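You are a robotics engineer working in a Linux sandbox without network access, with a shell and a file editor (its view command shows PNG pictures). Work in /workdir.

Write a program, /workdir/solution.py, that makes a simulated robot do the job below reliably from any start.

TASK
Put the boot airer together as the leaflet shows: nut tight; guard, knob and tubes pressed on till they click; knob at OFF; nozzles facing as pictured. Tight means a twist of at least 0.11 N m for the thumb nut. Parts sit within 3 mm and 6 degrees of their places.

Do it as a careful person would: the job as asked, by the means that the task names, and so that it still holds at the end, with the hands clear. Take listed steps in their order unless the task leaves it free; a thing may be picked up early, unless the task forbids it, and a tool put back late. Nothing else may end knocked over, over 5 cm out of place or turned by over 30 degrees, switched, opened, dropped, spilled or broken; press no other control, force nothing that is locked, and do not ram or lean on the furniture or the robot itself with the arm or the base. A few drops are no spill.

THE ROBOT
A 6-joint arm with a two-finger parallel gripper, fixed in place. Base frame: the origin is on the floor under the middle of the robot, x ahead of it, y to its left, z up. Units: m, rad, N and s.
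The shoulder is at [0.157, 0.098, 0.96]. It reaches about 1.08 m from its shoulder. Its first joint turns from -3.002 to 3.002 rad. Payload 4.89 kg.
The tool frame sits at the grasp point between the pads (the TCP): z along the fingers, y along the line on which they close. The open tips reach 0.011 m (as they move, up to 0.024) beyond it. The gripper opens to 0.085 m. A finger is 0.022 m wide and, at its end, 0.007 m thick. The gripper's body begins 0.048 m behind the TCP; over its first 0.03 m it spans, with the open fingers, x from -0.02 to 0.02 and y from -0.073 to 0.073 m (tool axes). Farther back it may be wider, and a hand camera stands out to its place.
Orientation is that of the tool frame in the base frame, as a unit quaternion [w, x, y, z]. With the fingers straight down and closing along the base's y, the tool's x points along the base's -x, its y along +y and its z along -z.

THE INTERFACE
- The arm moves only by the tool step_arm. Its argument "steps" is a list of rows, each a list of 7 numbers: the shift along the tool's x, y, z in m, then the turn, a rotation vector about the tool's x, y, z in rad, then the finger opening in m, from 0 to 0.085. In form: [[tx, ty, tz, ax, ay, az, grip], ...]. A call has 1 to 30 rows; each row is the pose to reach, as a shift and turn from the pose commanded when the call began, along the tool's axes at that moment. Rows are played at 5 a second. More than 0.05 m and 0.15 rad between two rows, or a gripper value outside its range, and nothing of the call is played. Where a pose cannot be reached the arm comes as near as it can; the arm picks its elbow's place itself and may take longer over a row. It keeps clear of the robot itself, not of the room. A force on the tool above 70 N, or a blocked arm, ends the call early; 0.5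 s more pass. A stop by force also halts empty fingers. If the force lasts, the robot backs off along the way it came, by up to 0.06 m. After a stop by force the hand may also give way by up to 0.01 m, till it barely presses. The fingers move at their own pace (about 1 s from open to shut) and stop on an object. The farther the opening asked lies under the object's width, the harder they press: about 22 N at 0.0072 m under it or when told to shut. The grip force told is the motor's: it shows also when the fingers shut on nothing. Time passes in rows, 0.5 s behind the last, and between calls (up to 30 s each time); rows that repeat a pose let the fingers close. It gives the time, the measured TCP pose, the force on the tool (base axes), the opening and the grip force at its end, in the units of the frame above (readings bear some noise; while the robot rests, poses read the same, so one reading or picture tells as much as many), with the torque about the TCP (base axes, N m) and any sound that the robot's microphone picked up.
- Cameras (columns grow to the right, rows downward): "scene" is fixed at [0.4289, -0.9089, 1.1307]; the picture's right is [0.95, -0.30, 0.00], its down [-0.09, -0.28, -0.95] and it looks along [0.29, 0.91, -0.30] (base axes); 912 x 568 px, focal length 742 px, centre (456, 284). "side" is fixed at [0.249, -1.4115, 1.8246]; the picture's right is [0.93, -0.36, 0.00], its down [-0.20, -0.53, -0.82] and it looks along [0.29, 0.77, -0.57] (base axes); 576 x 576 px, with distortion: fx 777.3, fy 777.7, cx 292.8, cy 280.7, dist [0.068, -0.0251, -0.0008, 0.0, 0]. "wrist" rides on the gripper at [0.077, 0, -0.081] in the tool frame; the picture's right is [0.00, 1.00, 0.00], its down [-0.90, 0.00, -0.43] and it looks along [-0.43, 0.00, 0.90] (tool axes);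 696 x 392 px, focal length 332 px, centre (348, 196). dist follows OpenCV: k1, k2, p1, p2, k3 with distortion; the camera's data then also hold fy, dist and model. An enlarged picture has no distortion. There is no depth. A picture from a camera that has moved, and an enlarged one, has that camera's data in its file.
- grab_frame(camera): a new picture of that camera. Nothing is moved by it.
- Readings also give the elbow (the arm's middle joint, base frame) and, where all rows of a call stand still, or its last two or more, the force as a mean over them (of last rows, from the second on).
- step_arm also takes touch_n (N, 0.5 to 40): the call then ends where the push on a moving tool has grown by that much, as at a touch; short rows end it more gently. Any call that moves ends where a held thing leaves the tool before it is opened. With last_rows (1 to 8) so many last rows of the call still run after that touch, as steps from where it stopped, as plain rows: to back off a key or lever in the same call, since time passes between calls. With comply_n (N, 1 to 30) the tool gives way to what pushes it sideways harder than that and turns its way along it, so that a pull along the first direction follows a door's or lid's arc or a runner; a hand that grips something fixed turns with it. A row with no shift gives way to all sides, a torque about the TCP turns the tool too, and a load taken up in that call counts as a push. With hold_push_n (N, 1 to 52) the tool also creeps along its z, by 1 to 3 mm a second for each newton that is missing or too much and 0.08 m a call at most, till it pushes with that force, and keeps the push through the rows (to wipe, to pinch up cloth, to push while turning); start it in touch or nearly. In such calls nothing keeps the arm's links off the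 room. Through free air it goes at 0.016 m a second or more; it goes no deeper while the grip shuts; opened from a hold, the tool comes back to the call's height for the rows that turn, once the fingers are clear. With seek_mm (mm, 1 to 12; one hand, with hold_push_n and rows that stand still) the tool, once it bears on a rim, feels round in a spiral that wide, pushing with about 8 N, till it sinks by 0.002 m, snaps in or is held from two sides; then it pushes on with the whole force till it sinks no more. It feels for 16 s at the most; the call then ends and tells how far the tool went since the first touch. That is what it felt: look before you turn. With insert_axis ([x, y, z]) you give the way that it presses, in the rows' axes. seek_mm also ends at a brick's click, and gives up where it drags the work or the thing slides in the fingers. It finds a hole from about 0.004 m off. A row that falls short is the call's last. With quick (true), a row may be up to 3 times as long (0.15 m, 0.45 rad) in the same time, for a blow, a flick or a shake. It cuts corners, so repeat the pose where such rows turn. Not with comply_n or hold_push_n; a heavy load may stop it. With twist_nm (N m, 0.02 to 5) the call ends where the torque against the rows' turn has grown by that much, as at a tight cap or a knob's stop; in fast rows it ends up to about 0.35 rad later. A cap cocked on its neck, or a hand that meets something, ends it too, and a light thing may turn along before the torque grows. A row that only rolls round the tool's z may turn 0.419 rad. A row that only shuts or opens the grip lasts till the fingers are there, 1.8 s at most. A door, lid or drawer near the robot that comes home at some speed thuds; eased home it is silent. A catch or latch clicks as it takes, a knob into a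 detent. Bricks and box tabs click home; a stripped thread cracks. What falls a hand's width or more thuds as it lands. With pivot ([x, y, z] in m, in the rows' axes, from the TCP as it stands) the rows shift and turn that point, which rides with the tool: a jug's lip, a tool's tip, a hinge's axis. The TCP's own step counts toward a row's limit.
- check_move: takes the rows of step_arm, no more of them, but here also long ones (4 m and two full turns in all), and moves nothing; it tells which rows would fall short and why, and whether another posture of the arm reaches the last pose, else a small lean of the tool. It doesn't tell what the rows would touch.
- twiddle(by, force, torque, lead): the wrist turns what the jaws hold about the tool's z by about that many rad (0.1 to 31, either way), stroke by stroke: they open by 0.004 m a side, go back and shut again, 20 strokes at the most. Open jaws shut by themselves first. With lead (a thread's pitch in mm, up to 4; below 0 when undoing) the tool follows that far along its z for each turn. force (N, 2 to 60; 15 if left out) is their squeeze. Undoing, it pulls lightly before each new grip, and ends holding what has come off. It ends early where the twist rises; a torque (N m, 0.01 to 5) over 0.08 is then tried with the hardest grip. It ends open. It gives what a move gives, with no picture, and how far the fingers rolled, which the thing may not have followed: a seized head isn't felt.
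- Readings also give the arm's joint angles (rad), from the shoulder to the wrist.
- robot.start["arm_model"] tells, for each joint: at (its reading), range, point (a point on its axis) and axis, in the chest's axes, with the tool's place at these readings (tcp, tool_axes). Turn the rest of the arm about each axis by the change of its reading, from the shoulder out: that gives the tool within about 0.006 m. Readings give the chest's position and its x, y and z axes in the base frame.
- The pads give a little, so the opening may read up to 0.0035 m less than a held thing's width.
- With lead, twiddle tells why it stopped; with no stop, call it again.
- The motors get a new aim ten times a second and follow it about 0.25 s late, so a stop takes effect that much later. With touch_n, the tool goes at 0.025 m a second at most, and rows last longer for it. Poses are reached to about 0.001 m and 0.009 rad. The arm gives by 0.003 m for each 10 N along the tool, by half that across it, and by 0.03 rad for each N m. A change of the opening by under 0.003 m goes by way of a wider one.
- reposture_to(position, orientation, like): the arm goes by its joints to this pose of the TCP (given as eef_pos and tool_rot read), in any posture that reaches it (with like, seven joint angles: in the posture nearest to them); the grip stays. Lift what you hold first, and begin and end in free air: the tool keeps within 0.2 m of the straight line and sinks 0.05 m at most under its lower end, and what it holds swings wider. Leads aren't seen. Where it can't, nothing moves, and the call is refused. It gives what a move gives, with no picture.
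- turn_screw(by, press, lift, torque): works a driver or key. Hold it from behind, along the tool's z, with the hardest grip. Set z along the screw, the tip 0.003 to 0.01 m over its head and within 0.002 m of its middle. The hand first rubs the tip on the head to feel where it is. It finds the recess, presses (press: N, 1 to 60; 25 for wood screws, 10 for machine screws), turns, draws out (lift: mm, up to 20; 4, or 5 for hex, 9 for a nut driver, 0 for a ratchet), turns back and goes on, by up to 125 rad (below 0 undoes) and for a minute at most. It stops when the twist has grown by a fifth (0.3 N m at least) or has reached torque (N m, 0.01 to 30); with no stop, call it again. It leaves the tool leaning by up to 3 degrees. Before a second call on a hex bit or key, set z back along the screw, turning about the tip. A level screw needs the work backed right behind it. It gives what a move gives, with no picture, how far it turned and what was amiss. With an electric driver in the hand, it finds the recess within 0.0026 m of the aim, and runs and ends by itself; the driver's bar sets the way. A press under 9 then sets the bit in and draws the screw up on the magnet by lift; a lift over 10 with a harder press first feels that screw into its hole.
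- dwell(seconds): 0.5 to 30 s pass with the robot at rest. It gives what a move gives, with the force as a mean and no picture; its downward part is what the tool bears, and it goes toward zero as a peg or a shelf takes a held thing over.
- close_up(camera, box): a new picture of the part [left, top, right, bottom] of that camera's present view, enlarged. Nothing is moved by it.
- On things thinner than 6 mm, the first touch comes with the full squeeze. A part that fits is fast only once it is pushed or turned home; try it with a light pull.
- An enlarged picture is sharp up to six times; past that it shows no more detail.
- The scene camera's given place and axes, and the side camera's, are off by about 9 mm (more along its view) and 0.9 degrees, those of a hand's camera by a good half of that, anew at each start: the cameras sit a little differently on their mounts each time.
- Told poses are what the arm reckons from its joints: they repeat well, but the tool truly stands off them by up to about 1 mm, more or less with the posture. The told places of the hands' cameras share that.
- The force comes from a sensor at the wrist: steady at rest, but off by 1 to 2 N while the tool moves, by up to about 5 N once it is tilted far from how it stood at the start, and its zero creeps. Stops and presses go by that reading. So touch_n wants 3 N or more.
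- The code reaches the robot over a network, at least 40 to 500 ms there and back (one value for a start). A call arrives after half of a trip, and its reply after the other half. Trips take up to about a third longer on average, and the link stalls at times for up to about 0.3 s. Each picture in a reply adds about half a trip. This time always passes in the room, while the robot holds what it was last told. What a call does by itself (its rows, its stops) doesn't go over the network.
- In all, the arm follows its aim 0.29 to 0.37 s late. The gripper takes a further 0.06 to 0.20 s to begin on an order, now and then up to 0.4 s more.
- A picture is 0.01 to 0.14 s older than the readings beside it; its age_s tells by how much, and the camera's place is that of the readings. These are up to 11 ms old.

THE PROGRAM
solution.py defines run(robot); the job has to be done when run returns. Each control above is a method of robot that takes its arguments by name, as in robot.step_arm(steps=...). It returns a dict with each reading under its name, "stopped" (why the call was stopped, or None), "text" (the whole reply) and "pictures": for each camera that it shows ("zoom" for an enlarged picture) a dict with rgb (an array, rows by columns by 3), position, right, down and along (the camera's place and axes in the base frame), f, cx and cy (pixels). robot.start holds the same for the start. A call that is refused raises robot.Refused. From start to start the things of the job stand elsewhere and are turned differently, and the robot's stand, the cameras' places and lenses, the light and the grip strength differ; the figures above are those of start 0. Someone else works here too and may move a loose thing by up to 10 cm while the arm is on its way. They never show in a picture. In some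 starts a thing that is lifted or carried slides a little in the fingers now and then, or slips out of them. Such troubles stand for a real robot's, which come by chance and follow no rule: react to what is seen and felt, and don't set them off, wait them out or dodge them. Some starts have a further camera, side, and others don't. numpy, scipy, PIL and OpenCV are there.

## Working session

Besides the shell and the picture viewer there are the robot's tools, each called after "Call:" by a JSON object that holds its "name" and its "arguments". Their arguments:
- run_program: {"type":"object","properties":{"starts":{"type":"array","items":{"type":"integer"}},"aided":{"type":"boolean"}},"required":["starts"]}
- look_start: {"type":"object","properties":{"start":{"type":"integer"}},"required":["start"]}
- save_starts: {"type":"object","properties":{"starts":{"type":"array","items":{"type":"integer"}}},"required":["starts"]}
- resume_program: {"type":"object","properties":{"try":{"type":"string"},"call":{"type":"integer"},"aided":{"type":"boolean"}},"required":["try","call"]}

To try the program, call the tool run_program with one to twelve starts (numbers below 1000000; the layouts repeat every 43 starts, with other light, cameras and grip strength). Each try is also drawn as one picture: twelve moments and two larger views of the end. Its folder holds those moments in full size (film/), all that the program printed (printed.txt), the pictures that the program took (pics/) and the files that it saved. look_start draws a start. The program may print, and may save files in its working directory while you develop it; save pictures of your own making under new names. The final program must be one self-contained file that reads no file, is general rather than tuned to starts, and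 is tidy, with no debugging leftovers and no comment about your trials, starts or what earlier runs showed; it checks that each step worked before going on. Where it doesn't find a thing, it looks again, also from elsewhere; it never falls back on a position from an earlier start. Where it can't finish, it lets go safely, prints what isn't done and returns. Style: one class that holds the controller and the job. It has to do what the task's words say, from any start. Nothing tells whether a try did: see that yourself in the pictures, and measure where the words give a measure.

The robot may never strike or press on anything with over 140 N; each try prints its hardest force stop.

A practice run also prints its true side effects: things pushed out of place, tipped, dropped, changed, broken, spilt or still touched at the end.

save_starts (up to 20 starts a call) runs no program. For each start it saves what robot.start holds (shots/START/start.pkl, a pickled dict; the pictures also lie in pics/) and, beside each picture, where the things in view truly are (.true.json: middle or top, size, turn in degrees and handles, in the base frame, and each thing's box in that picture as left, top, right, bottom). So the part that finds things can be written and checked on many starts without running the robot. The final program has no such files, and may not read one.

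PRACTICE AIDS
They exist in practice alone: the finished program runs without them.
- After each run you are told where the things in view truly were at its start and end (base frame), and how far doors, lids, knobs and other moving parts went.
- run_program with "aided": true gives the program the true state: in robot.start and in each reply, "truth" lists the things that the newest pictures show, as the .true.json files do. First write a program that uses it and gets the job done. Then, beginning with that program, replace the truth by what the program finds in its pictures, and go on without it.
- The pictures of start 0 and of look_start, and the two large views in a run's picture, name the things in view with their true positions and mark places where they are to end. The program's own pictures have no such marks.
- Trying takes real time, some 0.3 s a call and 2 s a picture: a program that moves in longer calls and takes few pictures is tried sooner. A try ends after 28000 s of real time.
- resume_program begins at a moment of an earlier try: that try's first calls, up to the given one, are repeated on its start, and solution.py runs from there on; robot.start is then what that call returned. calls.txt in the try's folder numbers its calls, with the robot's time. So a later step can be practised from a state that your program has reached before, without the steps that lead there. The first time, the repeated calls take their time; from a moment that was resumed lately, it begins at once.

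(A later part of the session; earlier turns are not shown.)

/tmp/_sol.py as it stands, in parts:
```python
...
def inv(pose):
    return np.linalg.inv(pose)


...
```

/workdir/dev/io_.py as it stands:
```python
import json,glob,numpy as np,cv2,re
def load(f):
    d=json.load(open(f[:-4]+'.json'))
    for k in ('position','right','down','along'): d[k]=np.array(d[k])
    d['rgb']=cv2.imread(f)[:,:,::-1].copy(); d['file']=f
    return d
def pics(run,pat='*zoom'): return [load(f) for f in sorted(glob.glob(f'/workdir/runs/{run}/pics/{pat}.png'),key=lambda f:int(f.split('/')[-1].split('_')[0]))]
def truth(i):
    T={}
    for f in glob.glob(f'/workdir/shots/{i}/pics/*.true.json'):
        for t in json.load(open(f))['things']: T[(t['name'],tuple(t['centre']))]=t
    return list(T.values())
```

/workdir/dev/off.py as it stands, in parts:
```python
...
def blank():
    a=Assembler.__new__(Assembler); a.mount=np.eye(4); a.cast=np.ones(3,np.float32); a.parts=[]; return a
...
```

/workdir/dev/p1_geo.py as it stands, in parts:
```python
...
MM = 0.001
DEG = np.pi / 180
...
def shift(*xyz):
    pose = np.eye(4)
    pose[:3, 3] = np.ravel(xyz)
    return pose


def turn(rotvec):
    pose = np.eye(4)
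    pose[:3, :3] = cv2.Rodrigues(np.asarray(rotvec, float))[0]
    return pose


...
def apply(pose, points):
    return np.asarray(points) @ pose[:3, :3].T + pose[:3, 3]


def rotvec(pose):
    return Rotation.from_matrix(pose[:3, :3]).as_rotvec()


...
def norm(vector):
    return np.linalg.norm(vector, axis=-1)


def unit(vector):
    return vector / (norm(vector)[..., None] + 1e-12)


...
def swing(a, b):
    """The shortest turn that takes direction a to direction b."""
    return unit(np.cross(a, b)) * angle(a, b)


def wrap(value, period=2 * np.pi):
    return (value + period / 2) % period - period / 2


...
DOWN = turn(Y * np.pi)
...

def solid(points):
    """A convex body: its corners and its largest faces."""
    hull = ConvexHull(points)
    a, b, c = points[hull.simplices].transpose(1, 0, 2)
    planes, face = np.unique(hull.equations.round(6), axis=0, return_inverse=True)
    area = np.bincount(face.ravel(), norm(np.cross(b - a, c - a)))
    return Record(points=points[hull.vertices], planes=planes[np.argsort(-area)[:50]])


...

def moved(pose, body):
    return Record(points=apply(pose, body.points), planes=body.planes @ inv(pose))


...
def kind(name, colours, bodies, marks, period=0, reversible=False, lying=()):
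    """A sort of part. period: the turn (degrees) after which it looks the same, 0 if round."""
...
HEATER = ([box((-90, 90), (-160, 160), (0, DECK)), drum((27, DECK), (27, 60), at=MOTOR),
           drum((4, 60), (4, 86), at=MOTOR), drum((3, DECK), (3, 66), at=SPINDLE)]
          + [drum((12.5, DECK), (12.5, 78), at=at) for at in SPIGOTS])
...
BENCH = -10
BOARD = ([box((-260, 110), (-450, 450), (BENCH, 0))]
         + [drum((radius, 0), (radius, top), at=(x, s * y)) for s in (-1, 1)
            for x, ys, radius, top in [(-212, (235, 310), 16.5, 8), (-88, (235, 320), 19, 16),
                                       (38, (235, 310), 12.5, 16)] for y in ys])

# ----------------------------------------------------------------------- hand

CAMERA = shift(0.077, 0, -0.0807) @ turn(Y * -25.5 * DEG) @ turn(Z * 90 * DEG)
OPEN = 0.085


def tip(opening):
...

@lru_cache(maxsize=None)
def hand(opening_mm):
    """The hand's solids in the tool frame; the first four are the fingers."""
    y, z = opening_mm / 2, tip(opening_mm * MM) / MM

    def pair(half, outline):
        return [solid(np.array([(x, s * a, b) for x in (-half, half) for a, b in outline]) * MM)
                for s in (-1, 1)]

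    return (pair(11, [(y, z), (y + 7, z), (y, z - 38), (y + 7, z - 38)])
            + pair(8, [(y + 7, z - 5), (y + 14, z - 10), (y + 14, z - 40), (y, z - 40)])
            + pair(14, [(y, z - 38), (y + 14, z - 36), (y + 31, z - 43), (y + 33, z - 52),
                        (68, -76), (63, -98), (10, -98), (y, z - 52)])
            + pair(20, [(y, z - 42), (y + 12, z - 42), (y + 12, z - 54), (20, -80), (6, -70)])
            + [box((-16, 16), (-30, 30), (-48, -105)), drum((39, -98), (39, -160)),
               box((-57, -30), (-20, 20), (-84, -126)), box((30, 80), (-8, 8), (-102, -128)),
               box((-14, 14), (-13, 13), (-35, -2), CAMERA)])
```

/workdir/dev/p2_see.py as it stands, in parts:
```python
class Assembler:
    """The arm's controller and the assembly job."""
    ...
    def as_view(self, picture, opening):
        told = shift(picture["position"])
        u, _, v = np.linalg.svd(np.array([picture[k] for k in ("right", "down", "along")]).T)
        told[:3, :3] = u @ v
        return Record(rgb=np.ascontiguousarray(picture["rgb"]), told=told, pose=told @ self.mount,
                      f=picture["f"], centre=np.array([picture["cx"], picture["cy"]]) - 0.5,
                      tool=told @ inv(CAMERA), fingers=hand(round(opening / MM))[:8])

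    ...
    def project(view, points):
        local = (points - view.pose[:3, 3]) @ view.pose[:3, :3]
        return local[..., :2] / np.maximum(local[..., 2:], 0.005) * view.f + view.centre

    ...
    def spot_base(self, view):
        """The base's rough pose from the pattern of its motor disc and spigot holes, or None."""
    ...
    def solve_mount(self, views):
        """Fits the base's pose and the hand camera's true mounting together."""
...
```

View /tmp/m.png

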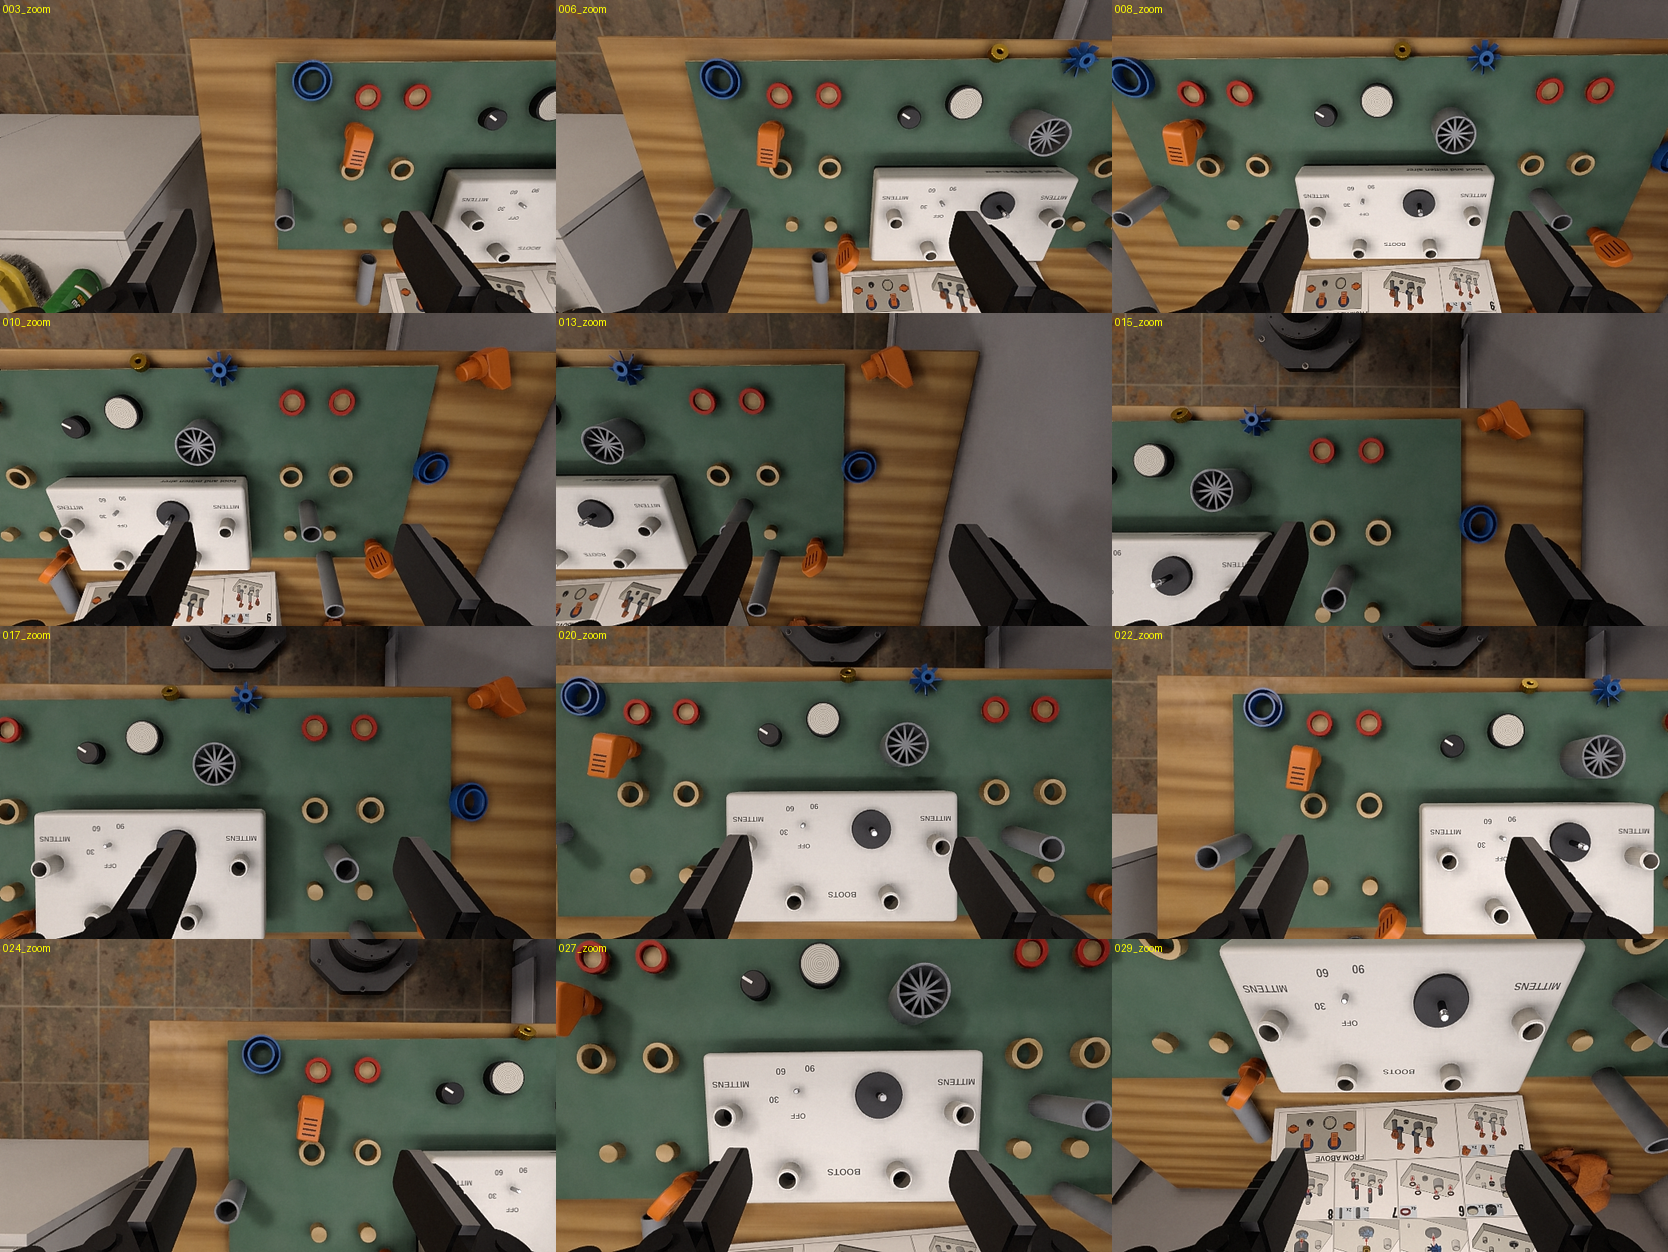

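```bash
cd /workdir && ls shots/0/pics shots/3/pics && python3 - <<'E'
import sys; sys.path.insert(0,'dev')
from io_ import *
ims=[]
for i in range(20):
    T=truth(i); b=[t for t in T if t['name']=='heater base'][0]; B=np.array(b['centre'])
    best=None
    for cam in ('side','scene'):
        try: p=load(f'shots/{i}/pics/000_{cam}.png')
        except Exception as e: continue
        A=np.array([p['right'],p['down'],p['along']]); v=A@(B+[0.2,-0.08,0.05]-p['position']); u=p['f']*v[:2]/v[2]+[p['cx'],p['cy']]; h=p['f']*0.22/v[2]
        im=cv2.getRectSubPix(p['rgb'],(int(2*h),int(2*h)),(float(u[0]),float(u[1]))); best=cv2.resize(im,(380,380),interpolation=cv2.INTER_CUBIC)
    ims.append(best)
cv2.imwrite('/tmp/m.png',np.vstack([np.hstack(ims[r*5:r*5+5]) for r in range(4)])[:,:,::-1])
E
```

```text
shots/0/pics:
000_scene.json
000_scene.png
000_scene.true.json
000_side.json
000_side.png
000_side.true.json
000_wrist.json
000_wrist.png
000_wrist.true.json

shots/3/pics:
000_scene.json
000_scene.png
000_scene.true.json
000_side.json
000_side.png
000_side.true.json
000_wrist.json
000_wrist.png
000_wrist.true.json
```

View /tmp/m.png

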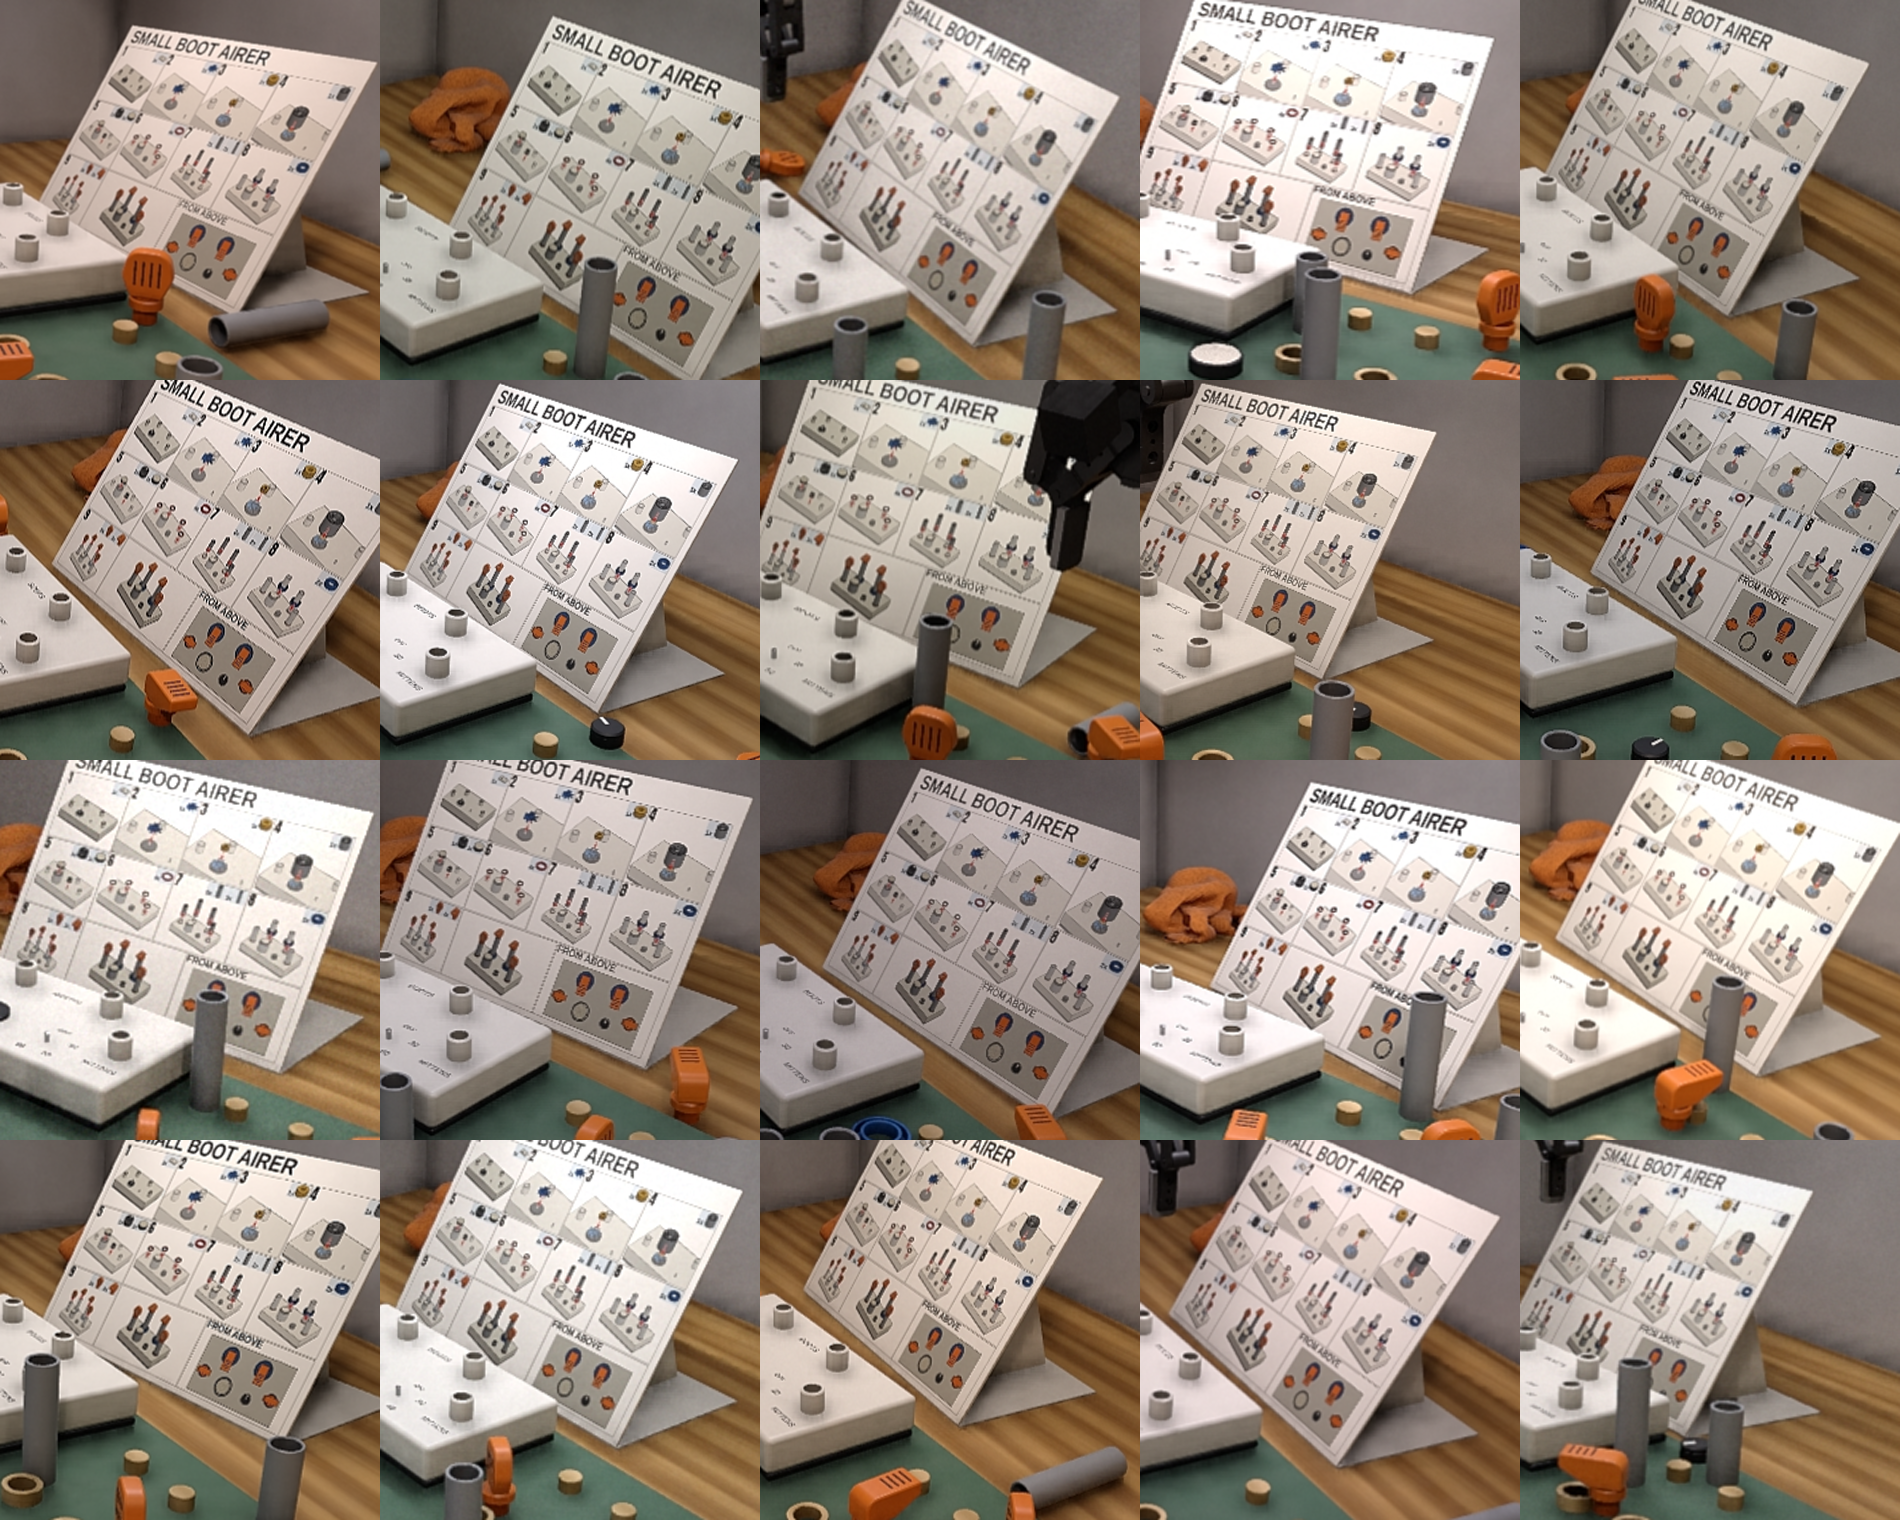

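```bash
ls -la /tmp/m.png
```

```text
-rw-r--r-- 1 agent agent 4633580 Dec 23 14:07 /tmp/m.png
```

```bash
cd /workdir && python3 - <<'E'
exec(open('dev/off.py').read())
for i in range(20):
    s=pickle.load(open(f'shots/{i}/start.pkl','rb'))
    if i==0:
        print(s.keys()); print(s['arm_model']); print({k:v for k,v in s['pictures']['wrist'].items() if k!='rgb'})
    q=s['tool_rot']; T=shift(s['eef_pos']); T[:3,:3]=Rotation.from_quat([*q[1:],q[0]]).as_matrix()
    v=blank().as_view(s['pictures']['wrist'],.085); d=inv(T)@v.tool
    print(i,s['chest position'],s['chest axes'][0],s['eef_pos'],s['joint angles'],d[:3,3]*1000,rotvec(d),v.f)
E
```

```text
dict_keys(['stopped', 'text', 'clock', 'eef_pos', 'tool_rot', 'contact_force', 'ft_torque', 'gripper_width', 'grip_force', 'joint angles', 'elbow', 'chest position', 'chest axes', 'pictures', 'arm_model'])
{'at': [-0.78051, -0.0733, 0.0, 1.79926, 1.72596, 1.57219, -0.78138], 'range': [[-2.96706, 2.96706], [-1.65806, 1.95477], [0.0, 0.0], [0.03491, 2.86234], [-1.15192, 4.76475], [-2.96706, 2.96706], [-3.05433, 3.05433]], 'point': [[0.06, 0.0, 0.0], [0.1571, 0.0981, 0.0], [0.1571, 0.0981, 0.0], [0.0428, 0.0269, 0.4239], [0.318, -0.2456, 0.3633], [0.4074, -0.1554, 0.3633], [0.4783, -0.2259, 0.2633]], 'axis': [[0.0, 0.0, 1.0], [0.7036, 0.7106, 0.0], [0.0, 0.0, 0.0], [0.7036, 0.7106, 0.0], [-0.7036, -0.7106, 0.0], [-0.7106, 0.7036, -0.0001], [-0.001, -0.0011, -1.0]], 'slides': [False, False, False, False, False, False, False], 'tcp': [0.4782, -0.226, 0.1213], 'tool_axes': [[-1.0, -0.0008, 0.001], [-0.0008, 1.0, -0.0011], [-0.001, -0.0011, -1.0]]}
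{'position': array([ 0.4025, -0.2263,  1.162 ]), 'right': array([-0.0025,  1.    , -0.0003]), 'down': array([0.9024, 0.0024, 0.4309]), 'along': array([ 0.4309,  0.0007, -0.9024]), 'f': 332.4, 'cx': 348.0, 'cy': 196.0, 'age_s': 0.041}
0 [-0.0001, 0.0001, 0.9598] [1.0, 0.0004, 0.0] [0.4782, -0.2257, 1.0814] [-0.78, -0.073, 0.0, 1.799, 1.726, 1.573, -0.782] [-1.3338 -0.4395  0.0651] [-0.0016 -0.0024 -0.0005] 332.4
1 [-0.0, -0.0002, 0.9599] [1.0, 0.0, 0.0] [0.3497, 0.2805, 1.0921] [0.429, -0.262, 0.0, 1.927, 1.667, 1.571, 0.429] [ 0.6832  0.1181 -0.0172] [-0.      0.0018  0.0006] 332.4
2 [0.0, -0.0001, 0.96] [1.0, 0.0004, 0.0] [0.4751, -0.2518, 1.1102] [-0.826, -0.058, 0.0, 1.71, 1.653, 1.571, -0.826] [-0.2819 -0.5708  0.1114] [0.0006 0.0014 0.001 ] 332.4
3 [0.0, -0.0, 0.9601] [1.0, 0.0, 0.0] [0.4097, 0.3225, 1.0382] [0.459, -0.052, 0.0, 1.892, 1.841, 1.571, 0.459] [ 1.094   0.2348 -0.0079] [-0.0016  0.0019  0.0012] 332.4
4 [-0.0001, 0.0001, 0.96] [1.0, 0.0, 0.0] [0.5127, 0.2623, 1.0223] [0.267, 0.077, 0.0, 1.803, 1.88, 1.571, 0.267] [-0.3733  0.625  -0.3746] [-0.0009  0.0003 -0.0007] 332.4
5 [-0.0, -0.0001, 0.9599] [1.0, 0.0004, 0.0] [0.3852, -0.278, 1.065] [-1.026, -0.187, 0.0, 1.939, 1.751, 1.569, -1.026] [0.2881 0.8104 0.1856] [0.0013 0.0011 0.0006] 332.4
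6 [-0.0003, -0.0001, 0.96] [1.0, 0.0004, 0.0] [0.5243, 0.3437, 1.0746] [0.403, 0.176, 0.0, 1.553, 1.73, 1.571, 0.403] [-0.0093 -1.2597  0.0909] [ 0.0009 -0.0001  0.0011] 332.4
7 [-0.0002, 0.0, 0.9602] [1.0, 0.0004, 0.0] [0.5268, -0.3314, 1.1084] [-0.855, 0.155, 0.0, 1.491, 1.644, 1.569, -0.853] [ 1.0808 -0.5369  0.3758] [ 0.0001  0.001  -0.0001] 332.4
8 [-0.0001, -0.0, 0.9599] [1.0, 0.0004, 0.0] [0.5378, -0.1597, 1.1044] [-0.592, -0.01, 0.0, 1.679, 1.67, 1.571, -0.593] [ 0.9374 -0.4067 -0.0608] [-0.0011 -0.0008  0.0007] 332.4
9 [0.0, 0.0002, 0.96] [1.0, 0.0004, 0.0] [0.4318, -0.072, 1.02] [-0.553, -0.295, 0.0, 2.136, 1.841, 1.571, -0.553] [0.0653 1.4232 0.0639] [-0.0028 -0.0004 -0.0008] 332.4
10 [0.0001, 0.0002, 0.9599] [1.0, 0.0004, 0.0] [0.3264, 0.4, 1.0641] [0.702, -0.052, 0.0, 1.826, 1.772, 1.573, 0.698] [ 0.2083  0.6311 -0.2864] [-0.0004  0.0009  0.0006] 332.4
11 [-0.0001, -0.0, 0.9599] [1.0, 0.0004, 0.0] [0.5565, 0.0622, 1.0847] [-0.147, -0.012, 0.0, 1.733, 1.721, 1.573, -0.147] [0.8652 0.5937 0.0656] [-0.0009 -0.0004 -0.0011] 332.4
12 [-0.0001, 0.0002, 0.96] [1.0, 0.0004, 0.0] [0.5393, 0.1528, 1.0584] [0.038, 0.005, 0.0, 1.784, 1.789, 1.569, 0.038] [-0.9445 -0.6025 -0.0484] [ 0.0011  0.0007 -0.0003] 332.4
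13 [-0.0, 0.0, 0.96] [1.0, 0.0004, 0.0] [0.3515, 0.2566, 1.0421] [0.368, -0.281, 0.0, 2.068, 1.785, 1.571, 0.368] [ 0.0141 -1.3469  0.3039] [0.0028 0.0007 0.0003] 332.4
14 [-0.0, 0.0, 0.9598] [1.0, 0.0, 0.0] [0.5462, 0.32, 1.0302] [0.349, 0.208, 0.0, 1.63, 1.84, 1.571, 0.349] [ 0.4511 -0.8864 -0.2444] [ 0.0018  0.0001 -0.    ] 332.4
15 [-0.0, 0.0001, 0.9602] [1.0, 0.0004, 0.0] [0.5836, -0.0057, 1.0977] [-0.269, 0.038, 0.0, 1.648, 1.688, 1.573, -0.267] [ 0.4399 -0.1855 -0.1572] [-0.0004 -0.0007  0.    ] 332.4
16 [0.0001, 0.0001, 0.96] [1.0, 0.0, 0.0] [0.4749, 0.3587, 1.0393] [0.466, 0.124, 0.0, 1.705, 1.831, 1.571, 0.466] [-0.5167 -0.8585  0.0841] [ 0.0004 -0.0002 -0.001 ] 332.4
17 [0.0002, 0.0001, 0.96] [1.0, 0.0004, 0.0] [0.5162, 0.0575, 1.1109] [-0.171, -0.12, 0.0, 1.766, 1.646, 1.571, -0.171] [0.2573 1.1599 0.0628] [-0.0008  0.0002 -0.0013] 332.4
18 [0.0001, -0.0, 0.9601] [1.0, 0.0004, 0.0] [0.6414, -0.0526, 1.0749] [-0.323, 0.19, 0.0, 1.536, 1.728, 1.569, -0.325] [ 0.9361  0.0043 -0.1626] [-0.0003  0.0012  0.0023] 332.4
19 [-0.0001, -0.0, 0.9599] [1.0, 0.0, 0.0] [0.5603, 0.0112, 1.0526] [-0.248, 0.002, 0.0, 1.801, 1.803, 1.571, -0.248] [-0.8445  0.5583 -0.0471] [-0.0013  0.0007  0.0019] 332.4
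```

```bash
cd /workdir && python3 - <<'E'
s=open('dev/p1_geo.py').read()
s=s.replace('''def moved(pose, body):
    return Record(points=apply(pose, body.points), planes=body.planes @ inv(pose))
''','''def moved(pose, bodies):
    return [bounded(apply(pose, body.points), body.planes @ inv(pose)) for body in bodies]


def skin(bodies, step, margin):
    """Small balls (x, y, z, radius) spread over the bodies' faces."""
    points = []
    for body in bodies:
        for corners in body.points[ConvexHull(body.points).simplices]:
            n = int(norm(corners - np.roll(corners, 1, 0)).max() / (step * MM)) + 1
            points += [np.array([(i, j, n - i - j) for i in range(n + 1)
                                 for j in range(n + 1 - i)]) @ corners / n]
    points = np.vstack([body.points for body in bodies] + points)
    points = points[np.unique((points / (step * MM)).round(), axis=0, return_index=True)[1]]
    return np.c_[points, np.full(len(points), margin * MM)]


def gap(balls, bodies, enough=0.03):
    """The least distance from the balls to the bodies, counted up to enough."""
    low, high = balls[:, :3] - balls[:, 3:], balls[:, :3] + balls[:, 3:]
    bounds = np.array([body.bounds for body in bodies])
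    apart = np.maximum(bounds[:, 0] - high.max(0), low.min(0) - bounds[:, 1]).max(1)
    for i in np.flatnonzero(apart < enough):
        near = balls[np.maximum(bounds[i, 0] - high, low - bounds[i, 1]).max(1) < enough]
        if len(near):
            planes = bodies[i].planes
            distance = (near[:, :3] @ planes[:, :3].T + planes[:, 3]).max(1) - near[:, 3]
            enough = min(enough, distance.min())
    return enough
''')
s=s.replace('''def solid(points):
''','''def bounded(points, planes):
    return Record(points=points, planes=planes, bounds=np.array([points.min(0), points.max(0)]))


def solid(points):
''')
s=s.replace("return Record(points=points[hull.vertices], planes=planes[np.argsort(-area)[:50]])","return bounded(points[hull.vertices], planes[np.argsort(-area)[:50]])")
s=s.replace('''def wrap(value''','''def line(start, end, step=0.045, turn_step=0.13):
    """Evenly spaced poses from just after start up to end."""
    way, spin = end[:3, 3] - start[:3, 3], rotvec(inv(start) @ end)
    count = int(max(norm(way) / step, norm(spin) / turn_step)) + 1
    return [shift(way * t) @ start @ turn(spin * t) for t in np.arange(1, count + 1) / count]


def wrap(value''')
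s=s.replace("# ----------------------------------------------------------------------- hand","# --------------------------------------------------------------- hand and arm")
s+='''

@lru_cache(maxsize=None)
def hand_skin(opening_mm):
    solids = hand(opening_mm)
    return np.vstack([skin(solids[:4], 3.5, 1), skin(solids[4:9], 8, 3), skin(solids[9:], 12, 8)])


SHOULDER = np.array([0.06, 0, 0.96])
UPPER_ARM, FOREARM, SIDESTEP, WRIST_LINK, HAND_LENGTH = 0.425, 0.392, 0.134, 0.1, 0.242


def posture(pose):
    """Swing, upper arm and forearm slopes, and the hand's pitch, cant and roll; None if out of reach."""
    wrist = apply(pose, -Z * HAND_LENGTH) - SHOULDER
    if norm(wrist[:2]) < 0.22:
        return None
    heading = np.arctan2(wrist[1], wrist[0]) - np.arcsin(SIDESTEP / norm(wrist[:2]))
    back = turn(-Z * heading)
    m = back @ pose @ DOWN
    pitch, cant, roll = np.arctan2(m[0, 2], m[2, 2]), -np.arcsin(m[1, 2]), np.arctan2(m[1, 0], m[1, 1])
    out, _, up = apply(back, wrist) - apply(turn(Y * pitch), X * WRIST_LINK)
    cosine = (out ** 2 + up ** 2 - UPPER_ARM ** 2 - FOREARM ** 2) / (2 * UPPER_ARM * FOREARM)
    if not -0.92 < cosine < 0.97 or abs(cant) > 72 * DEG or abs(roll) > 2.92:
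        return None
    bend = np.arccos(cosine)
    upper = np.arctan2(out, up) - np.arctan2(FOREARM * np.sin(bend), UPPER_ARM + FOREARM * cosine)
    if not -1.05 < upper + bend - pitch < 4.6:
        return None
    return np.array([heading, upper, upper + bend, pitch, cant, roll])


def stance(angles):
    """The tool's pose at a posture, and balls that cover the forearm and wrist."""
    heading, upper, fore, pitch, cant, roll = angles
    root = shift(SHOULDER) @ turn(Z * heading)
    elbow = apply(turn(Y * upper), Z * UPPER_ARM)
    first = elbow + apply(turn(Y * fore), Z * FOREARM)
    second = first + Y * SIDESTEP
    wrist = shift(second) @ turn(Y * pitch) @ shift(X * WRIST_LINK) @ turn(X * cant) @ turn(Z * roll) @ DOWN
    chain = [(elbow, first, 14, 0.05), (first - Y * 0.02, second - Y * 0.04, 5, 0.05),
             (1.2 * second - 0.2 * wrist[:3, 3], wrist[:3, 3], 5, 0.05),
             (wrist[:3, 3], apply(wrist, Z * 0.07), 4, 0.05)]
    balls = np.vstack([np.c_[apply(root, np.linspace(a, b, n)), np.full(n, r)] for a, b, n, r in chain])
    return root @ wrist @ shift(Z * HAND_LENGTH), balls


class Setback(Exception):
    """A step did not work out; it may be tried again."""
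'''
open('dev/p1_geo.py','w').write(s)
E
cat > dev/p3_move.py <<'E'

    # -------------------------------------------------------------------- motion

    def note(self, reply):
        """Takes in a reply's readings; tells whether the call was stopped."""
        w, *xyz = reply["tool_rot"]
        self.tool = shift(reply["eef_pos"]) @ turn(Rotation.from_quat([*xyz, w]).as_rotvec())
        self.width, self.now = reply["gripper_width"], reply
        self.sounds += str(reply.get("heard") or "")
        return bool(reply["stopped"])

    def play(self, poses, **options):
        """Moves the tool through the poses; tells whether something stopped it."""
        for first in range(0, len(poses), 22):
            steps = [inv(self.tool) @ pose for pose in poses[first:first + 22]]
            rows = [np.r_[step[:3, 3], rotvec(step), self.opening].tolist() for step in steps]
            if self.note(self.robot.step_arm(steps=rows + rows[-1:], **options)):
                return True
        return False

    def glide(self, target, step=0.045, **options):
        return self.play(line(self.tool, target, step), **options)

    def grip(self, opening):
        self.opening = float(np.clip(opening, 0, OPEN))
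        self.note(self.robot.step_arm(steps=[[0, 0, 0, 0, 0, 0, self.opening]] * 2))

    def cargo(self, opening, load):
        """Balls that cover the hand and what it holds, in the tool frame."""
        balls = hand_skin(round(opening / MM))
        if load is None:
            return balls
        held = load.kind.skin
        return np.vstack([balls, np.c_[apply(load.hold, held[:, :3]), held[:, 3]]])

    @staticmethod
    def leeway(pose, balls, bodies, enough=0.03):
        """The room that the arm and the tool's balls have at a pose; negative if there is none."""
        angles = posture(pose)
        if angles is None:
            return -1.0
        links = stance(angles)[1]
        if norm(links[:19, :3] - apply(pose @ CAMERA, -Z * 0.02)).min() < 0.09:
            return -1.0
        room = gap(np.c_[apply(pose, balls[:, :3]), balls[:, 3]], bodies, enough)
        return room if room < 0 else gap(links + [0, 0, 0, 0.012], bodies, room)

    def raised(self, pose, balls, level):
        """The pose lifted till all is above a level, and drawn in if that is out of reach."""
        lift = max(0, self.board[2, 3] + level - apply(pose, balls[:, :3])[:, 2].min())
        inward = unit((SHOULDER - pose[:3, 3]) * [1, 1, 0])
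        options = [shift(Z * lift + inward * pull) @ pose for pull in np.arange(0, 0.25, 0.01)]
        return next((option for option in options if posture(option) is not None), None)

    def route(self, target):
        """A way to the target over everything on the bench, or None."""
        balls = self.cargo(max(self.width, self.opening), self.load)
        bodies = self.obstacles()
        tight = min(0, *(gap(np.c_[apply(end, balls[:, :3]), balls[:, 3]], bodies)
                         for end in (self.tool, target))) - MM
        for level in np.arange(0.145, 0.36, 0.03):
            up, over = (self.raised(end, balls, level) for end in (self.tool, target))
            if up is None or over is None:
                return None
            fine = [stance(q)[0] for q in np.linspace(posture(up), posture(over), 41)]
            pace = max(max(norm(b[:3, 3] - a[:3, 3]) / 0.045, norm(rotvec(inv(a) @ b)) / 0.13)
                       for a, b in zip(fine, fine[1:]))
            across = [stance(q)[0] for q in np.linspace(posture(up), posture(over), int(40 * pace) + 2)]
            legs = [line(self.tool, up), line(over, target)]
            if (all(self.leeway(pose, balls, bodies) > 0.012 for pose in across[1:-1])
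                    and all(self.leeway(pose, balls, bodies) > tight for pose in legs[0] + legs[1])):
                return legs[0] + across[1:] + legs[1]
        return None

    def travel(self, target):
        way = self.route(target)
        if way is None:
            raise Setback("there is no clear way for the arm")
        if self.play(way) or norm(self.tool[:3, 3] - target[:3, 3]) > 0.015:
            raise Setback("the arm was stopped on its way")

    def look(self, points=None):
        """A picture from the hand camera, enlarged about the given points."""
        box = np.array([(0, 0), self.lens.rgb.shape[1::-1]])
        if points is not None:
            self.lens.pose = self.tool @ CAMERA @ self.mount
            pixels = self.project(self.lens, points)
            wanted = np.clip([pixels.min(0) - 14, pixels.max(0) + 14], *box)
            if np.ptp(wanted, axis=0).min() > 24:
                box = wanted
        reply = self.robot.close_up(camera="wrist", box=box.astype(int).ravel().tolist())
        return self.as_view(reply["pictures"]["zoom"], self.width)

    def gaze(self, eye, target, yaw=0.0):
        """Brings the camera as near to eye as it can, facing the target; tells whether it could."""
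        balls, bodies = self.cargo(OPEN, None), self.obstacles()
        for share in np.arange(0, 1, 0.04):
            place = eye + share * (HOME - eye) * [1, 1, 0]
            pose = (shift(place) @ turn(swing(-Z, target - place)) @ turn(Z * (yaw - 90) * DEG)
                    @ DOWN @ inv(CAMERA))
            if self.leeway(pose, balls, bodies) > 0.025 and self.route(pose):
                self.travel(pose)
                return True
        return False
E
cat > dev/p4_job.py <<'E'

    # ----------------------------------------------------------------------- job

    def __init__(self, robot):
        self.robot, self.sounds = robot, ""
        self.note(robot.start)
        self.opening, self.load, self.parts = OPEN, None, []
        self.mount, self.cast = np.eye(4), np.ones(3, np.float32)
        self.lens = self.as_view(robot.start["pictures"]["wrist"], self.width)
        self.base = self.board = None
        self.fixed = []

    def obstacles(self):
        return self.fixed

    def find_base(self):
        for y, pitch in [(0.1, 12), (0.3, 12), (-0.15, 12), (0.1, -5), (0.1, 25)]:
            self.glide(shift(HOME[0], y, HOME[2]) @ turn(Y * -pitch * DEG) @ DOWN)
            view = self.look()
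            self.base = self.board = self.spot_base(view)
            if self.base is not None:
                return view
        raise Setback("the heater base was not found")

    def tour(self, stops):
        self.opening = OPEN
        views = []
        for eye, target, yaw in stops:
            if self.gaze(apply(self.board, eye), apply(self.board, target), yaw):
                views.append(self.look())
                d = inv(self.tool) @ views[-1].tool
                print(self.now["clock"], d[:3, 3].round(4) * 1000, rotvec(d).round(4), self.now["joint angles"])
        return views

    def work(self):
        views = [self.find_base()]
        self.fixed = moved(self.board, BOARD + HEATER + ROOM + [box((150, 400), (-350, 250), (0, 260))])
        views += self.tour(CALIBRATION)
        print(self.solve_mount(views), self.base[:3, 3], self.mount[:3, 3], rotvec(self.mount))
        self.board = self.base
        views += self.tour(SURVEY)
        print(self.solve_mount(views), self.base[:3, 3], self.mount[:3, 3], rotvec(self.mount))


def run(robot):
    import os
    Assembler(robot).work()
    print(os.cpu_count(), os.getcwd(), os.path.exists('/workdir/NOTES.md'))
E
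python3 - <<'E'
s=open('/workdir/dev/p1_geo.py').read()
s=s.replace('''

# --------------------------------------------------------------- hand and arm
''','''ROOM = [box((-285, 600), (-590, 620), (-60, BENCH)), box((-900, 600), (620, 700), (-700, 900))]

# Camera stops over the board: (eye, target, roll of the hand in degrees).
CALIBRATION = [(eye, (0, 0, 0.07), yaw) for eye, yaw in
               [((-0.05, 0.24, 0.36), -80), ((-0.06, -0.02, 0.40), -80), ((0.02, 0, 0.36), 0),
                ((-0.06, 0.02, 0.40), 80), ((-0.05, -0.24, 0.36), 80)]]
SURVEY = ([((-0.04, y, 0.42), (0.12, 0.75 * y, 0), 0) for y in np.linspace(-0.48, 0.48, 5)]
          + [((-0.24, y, 0.40), (-0.11, 0.75 * y, 0), 0) for y in np.linspace(0.48, -0.48, 5)])


# --------------------------------------------------------------- hand and arm
''')
s=s.replace("OPEN = 0.085\n","OPEN = 0.085\nHOME = np.array([0.5, 0.1, 1.12])\n")
open('/workdir/dev/p1_geo.py','w').write(s)
E
cat > dev/build.sh <<'E'
#!/bin/bash
cd /workdir && cat dev/p[0-9]_*.py > solution.py && python3 -m py_compile solution.py && wc -l solution.py
E
chmod +x dev/build.sh; dev/build.sh
cat > dev/fake.py <<'E'
# kinematic stand-in for the robot: checks row limits, gives stored pictures
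class Fake:
    class Refused(Exception): pass
    def __init__(s,i):
        s.start=pickle.load(open(f'/workdir/shots/{i}/start.pkl','rb')); q=s.start['tool_rot']
        s.T=shift(s.start['eef_pos']); s.T[:3,:3]=Rotation.from_quat([*q[1:],q[0]]).as_matrix(); s.t=0; s.w=.085
    def rep(s):
        q=Rotation.from_matrix(s.T[:3,:3]).as_quat()
        return {'stopped':None,'clock':round(s.t,1),'eef_pos':s.T[:3,3].round(4),'tool_rot':np.round([q[3],*q[:3]],3),'gripper_width':s.w,'joint angles':posture(s.T)}
    def step_arm(s,steps,**k):
        assert len(steps)<=30; T0=s.T; P=np.eye(4)
        for r in steps:
            N=shift(r[:3])@turn(r[3:6]); assert norm(N[:3,3]-P[:3,3])<=.05 and norm(rotvec(inv(P)@N))<=.15,(r,); P=N; s.t+=.2
        s.T=T0@P; s.t+=.8; s.w=r[6]; return s.rep()
    def close_up(s,camera,box):
        p=dict(s.start['pictures']['wrist']); C=s.T@CAMERA; p.update(position=C[:3,3],right=C[:3,0],down=C[:3,1],along=C[:3,2]); return {'pictures':{'zoom':p}}
E
python3 - <<'E'
exec(open('/workdir/dev/off.py').read()); exec(open('/workdir/dev/fake.py').read())
import time
f=Fake(0); print(posture(f.T), (inv(f.T)@stance(posture(f.T))[0]).round(4))
print(len(hand_skin(85)))
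for B in [(.83,.2,.75),(.62,-.02,.75)]:
    a=Assembler(Fake(0)); a.spot_base=lambda v: shift(B); a.solve_mount=lambda v: True
    t=time.time(); a.work(); print(time.time()-t)
E
```

```text
634 solution.py
[-0.7792 -0.0734  1.7256  0.     -0.0028  0.7812] [[ 1. -0. -0. -0.]
 [-0.  1. -0. -0.]
 [ 0.  0.  1.  0.]
 [ 0.  0.  0.  1.]]
1579
6.4 [ 0. -0. -0.] [-0.0012  0.0002 -0.0007] [ 0.3499  0.8933  1.4136  0.025  -0.2558 -1.7445]
9.2 [0. 0. 0.] [-0.0003  0.0001 -0.0004] [-0.1373  0.5366  1.7529 -0.0222  0.5063 -1.2208]
13.0 [-0.  0. -0.] [-0.0006 -0.0009  0.0006] [ 0.0447  1.0544  1.3098  0.2719  0.0759 -0.0189]
16.8 [-0.1  0.   0. ] [ 0.0001 -0.0006  0.0002] [ 0.3026  0.7785  1.5684  0.0689 -0.5017  1.0323]
19.6 [-0. -0. -0.] [-0.0006 -0.0004  0.0009] [-0.1955  0.5444  1.6728 -0.0165  0.2574  1.5849]
True [0.83 0.2  0.75] [0. 0. 0.] [0. 0. 0.]
23.2 [ 0. -0.  0.] [0.0004 0.0002 0.0008] [-0.4854  0.8849  1.2915  0.09    0.1328  0.5268]
25.6 [-0.  0.  0.] [ 0.0009  0.0008 -0.0009] [-0.2345  0.919   1.269   0.113   0.1065  0.2696]
28.2 [-0. -0. -0.] [ 0.0001 -0.0001  0.001 ] [ 0.0752  0.9478  1.2486  0.0571  0.0121 -0.0718]
30.6 [ 0. -0. -0.] [-0.0008  0.0002 -0.0009] [ 0.2992  0.9634  1.2396 -0.0373  0.0061 -0.2964]
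32.6 [-0. -0.  0.] [-0.0002  0.0005  0.0006] [ 0.4105  0.8656  1.355  -0.1728  0.124  -0.3796]
34.8 [ 0. -0. -0.] [ 0.001  -0.0007  0.0006] [ 0.5899  0.9067  1.3396  0.0809  0.0434 -0.5908]
37.0 [-0. -0. -0.] [ 0.0007 -0.0007  0.0004] [ 0.4585  0.7105  1.4829  0.1816 -0.065  -0.4968]
39.6 [-0. -0. -0.] [ 0.0007 -0.      0.0003] [ 0.104   0.3752  1.6793  0.1295  0.0127 -0.1034]
42.2 [ 0. -0.  0.] [ 0.0009 -0.0001  0.0007] [-0.3075  0.3077  1.6974  0.17    0.0896  0.3467]
44.8 [-0. -0.  0.] [-0.0006 -0.0006  0.0006] [-0.6578  0.4988  1.5993  0.2803  0.1231  0.7372]
True [0.83 0.2  0.75] [0. 0. 0.] [0. 0. 0.]
0.5703682899475098
6.2 [ 0. -0. -0.] [-0.0012  0.0002 -0.0007] [ 0.1005  0.1181  1.8304 -0.0403 -0.2539 -1.4867]
9.0 [0. 0. 0.] [-0.0003  0.0001 -0.0004] [-0.6011  0.1046  1.8392  0.2244  0.4583 -0.6987]
12.8 [ 0. -0.  0.] [ 0.     -0.0002 -0.0002] [-0.2129  0.594   1.7019  0.5038 -0.104   0.1864]
16.6 [-0. -0. -0.] [ 0.0001 -0.0005 -0.001 ] [ 0.0184  0.0927  1.9233 -0.0876 -0.4992  1.3577]
19.4 [ 0. -0.  0.] [ 0.0001  0.0013 -0.0002] [-0.657   0.1471  1.7886  0.1027  0.2366  2.0617]
True [ 0.62 -0.02  0.75] [0. 0. 0.] [0. 0. 0.]
23.0 [-0. -0. -0.] [-0.0006  0.0008 -0.0003] [-0.8843  0.8949  1.2615  0.2577  0.0873  0.9546]
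25.6 [-0. -0. -0.] [-0.0001 -0.0007 -0.0003] [-0.629   0.4029  1.6043  0.1462  0.0555  0.6634]
28.2 [-0. -0.  0.] [-0.0001  0.0003 -0.0002] [-0.2544  0.2505  1.6714  0.0778 -0.0201  0.2538]
30.8 [ 0. -0.  0.] [-0.0006  0.0007 -0.0005] [ 0.1661  0.3621  1.6313  0.1056 -0.1143 -0.2018]
33.4 [-0.1 -0.   0. ] [-0.0007 -0.0007 -0.0001] [ 0.5096  0.7589  1.3863  0.2099 -0.1753 -0.5865]
36.0 [-0.  0.  0.] [ 0.0009  0.0009 -0.0003] [ 0.6621  0.359   1.6632  0.2806 -0.1225 -0.7419]
38.6 [0. 0. 0.] [ 0.0007  0.0009 -0.0006] [ 0.2377 -0.0511  1.7492  0.1648 -0.1025 -0.2778]
41.2 [-0.  0.  0.] [ 0.0006 -0.0003 -0.0005] [-0.3736 -0.2134  1.7327  0.1226 -0.0485  0.3711]
43.8 [-0.  0. -0.] [ 0.0008 -0.0003 -0.0001] [-0.8583 -0.0004  1.7438  0.1916 -0.0117  0.8895]
46.4 [-0.  0. -0.] [-0.0007 -0.0007 -0.0002] [-1.1058  0.4391  1.6224  0.3055 -0.0081  1.1673]
True [ 0.62 -0.02  0.75] [0. 0. 0.] [0. 0. 0.]
0.6114916801452637
```

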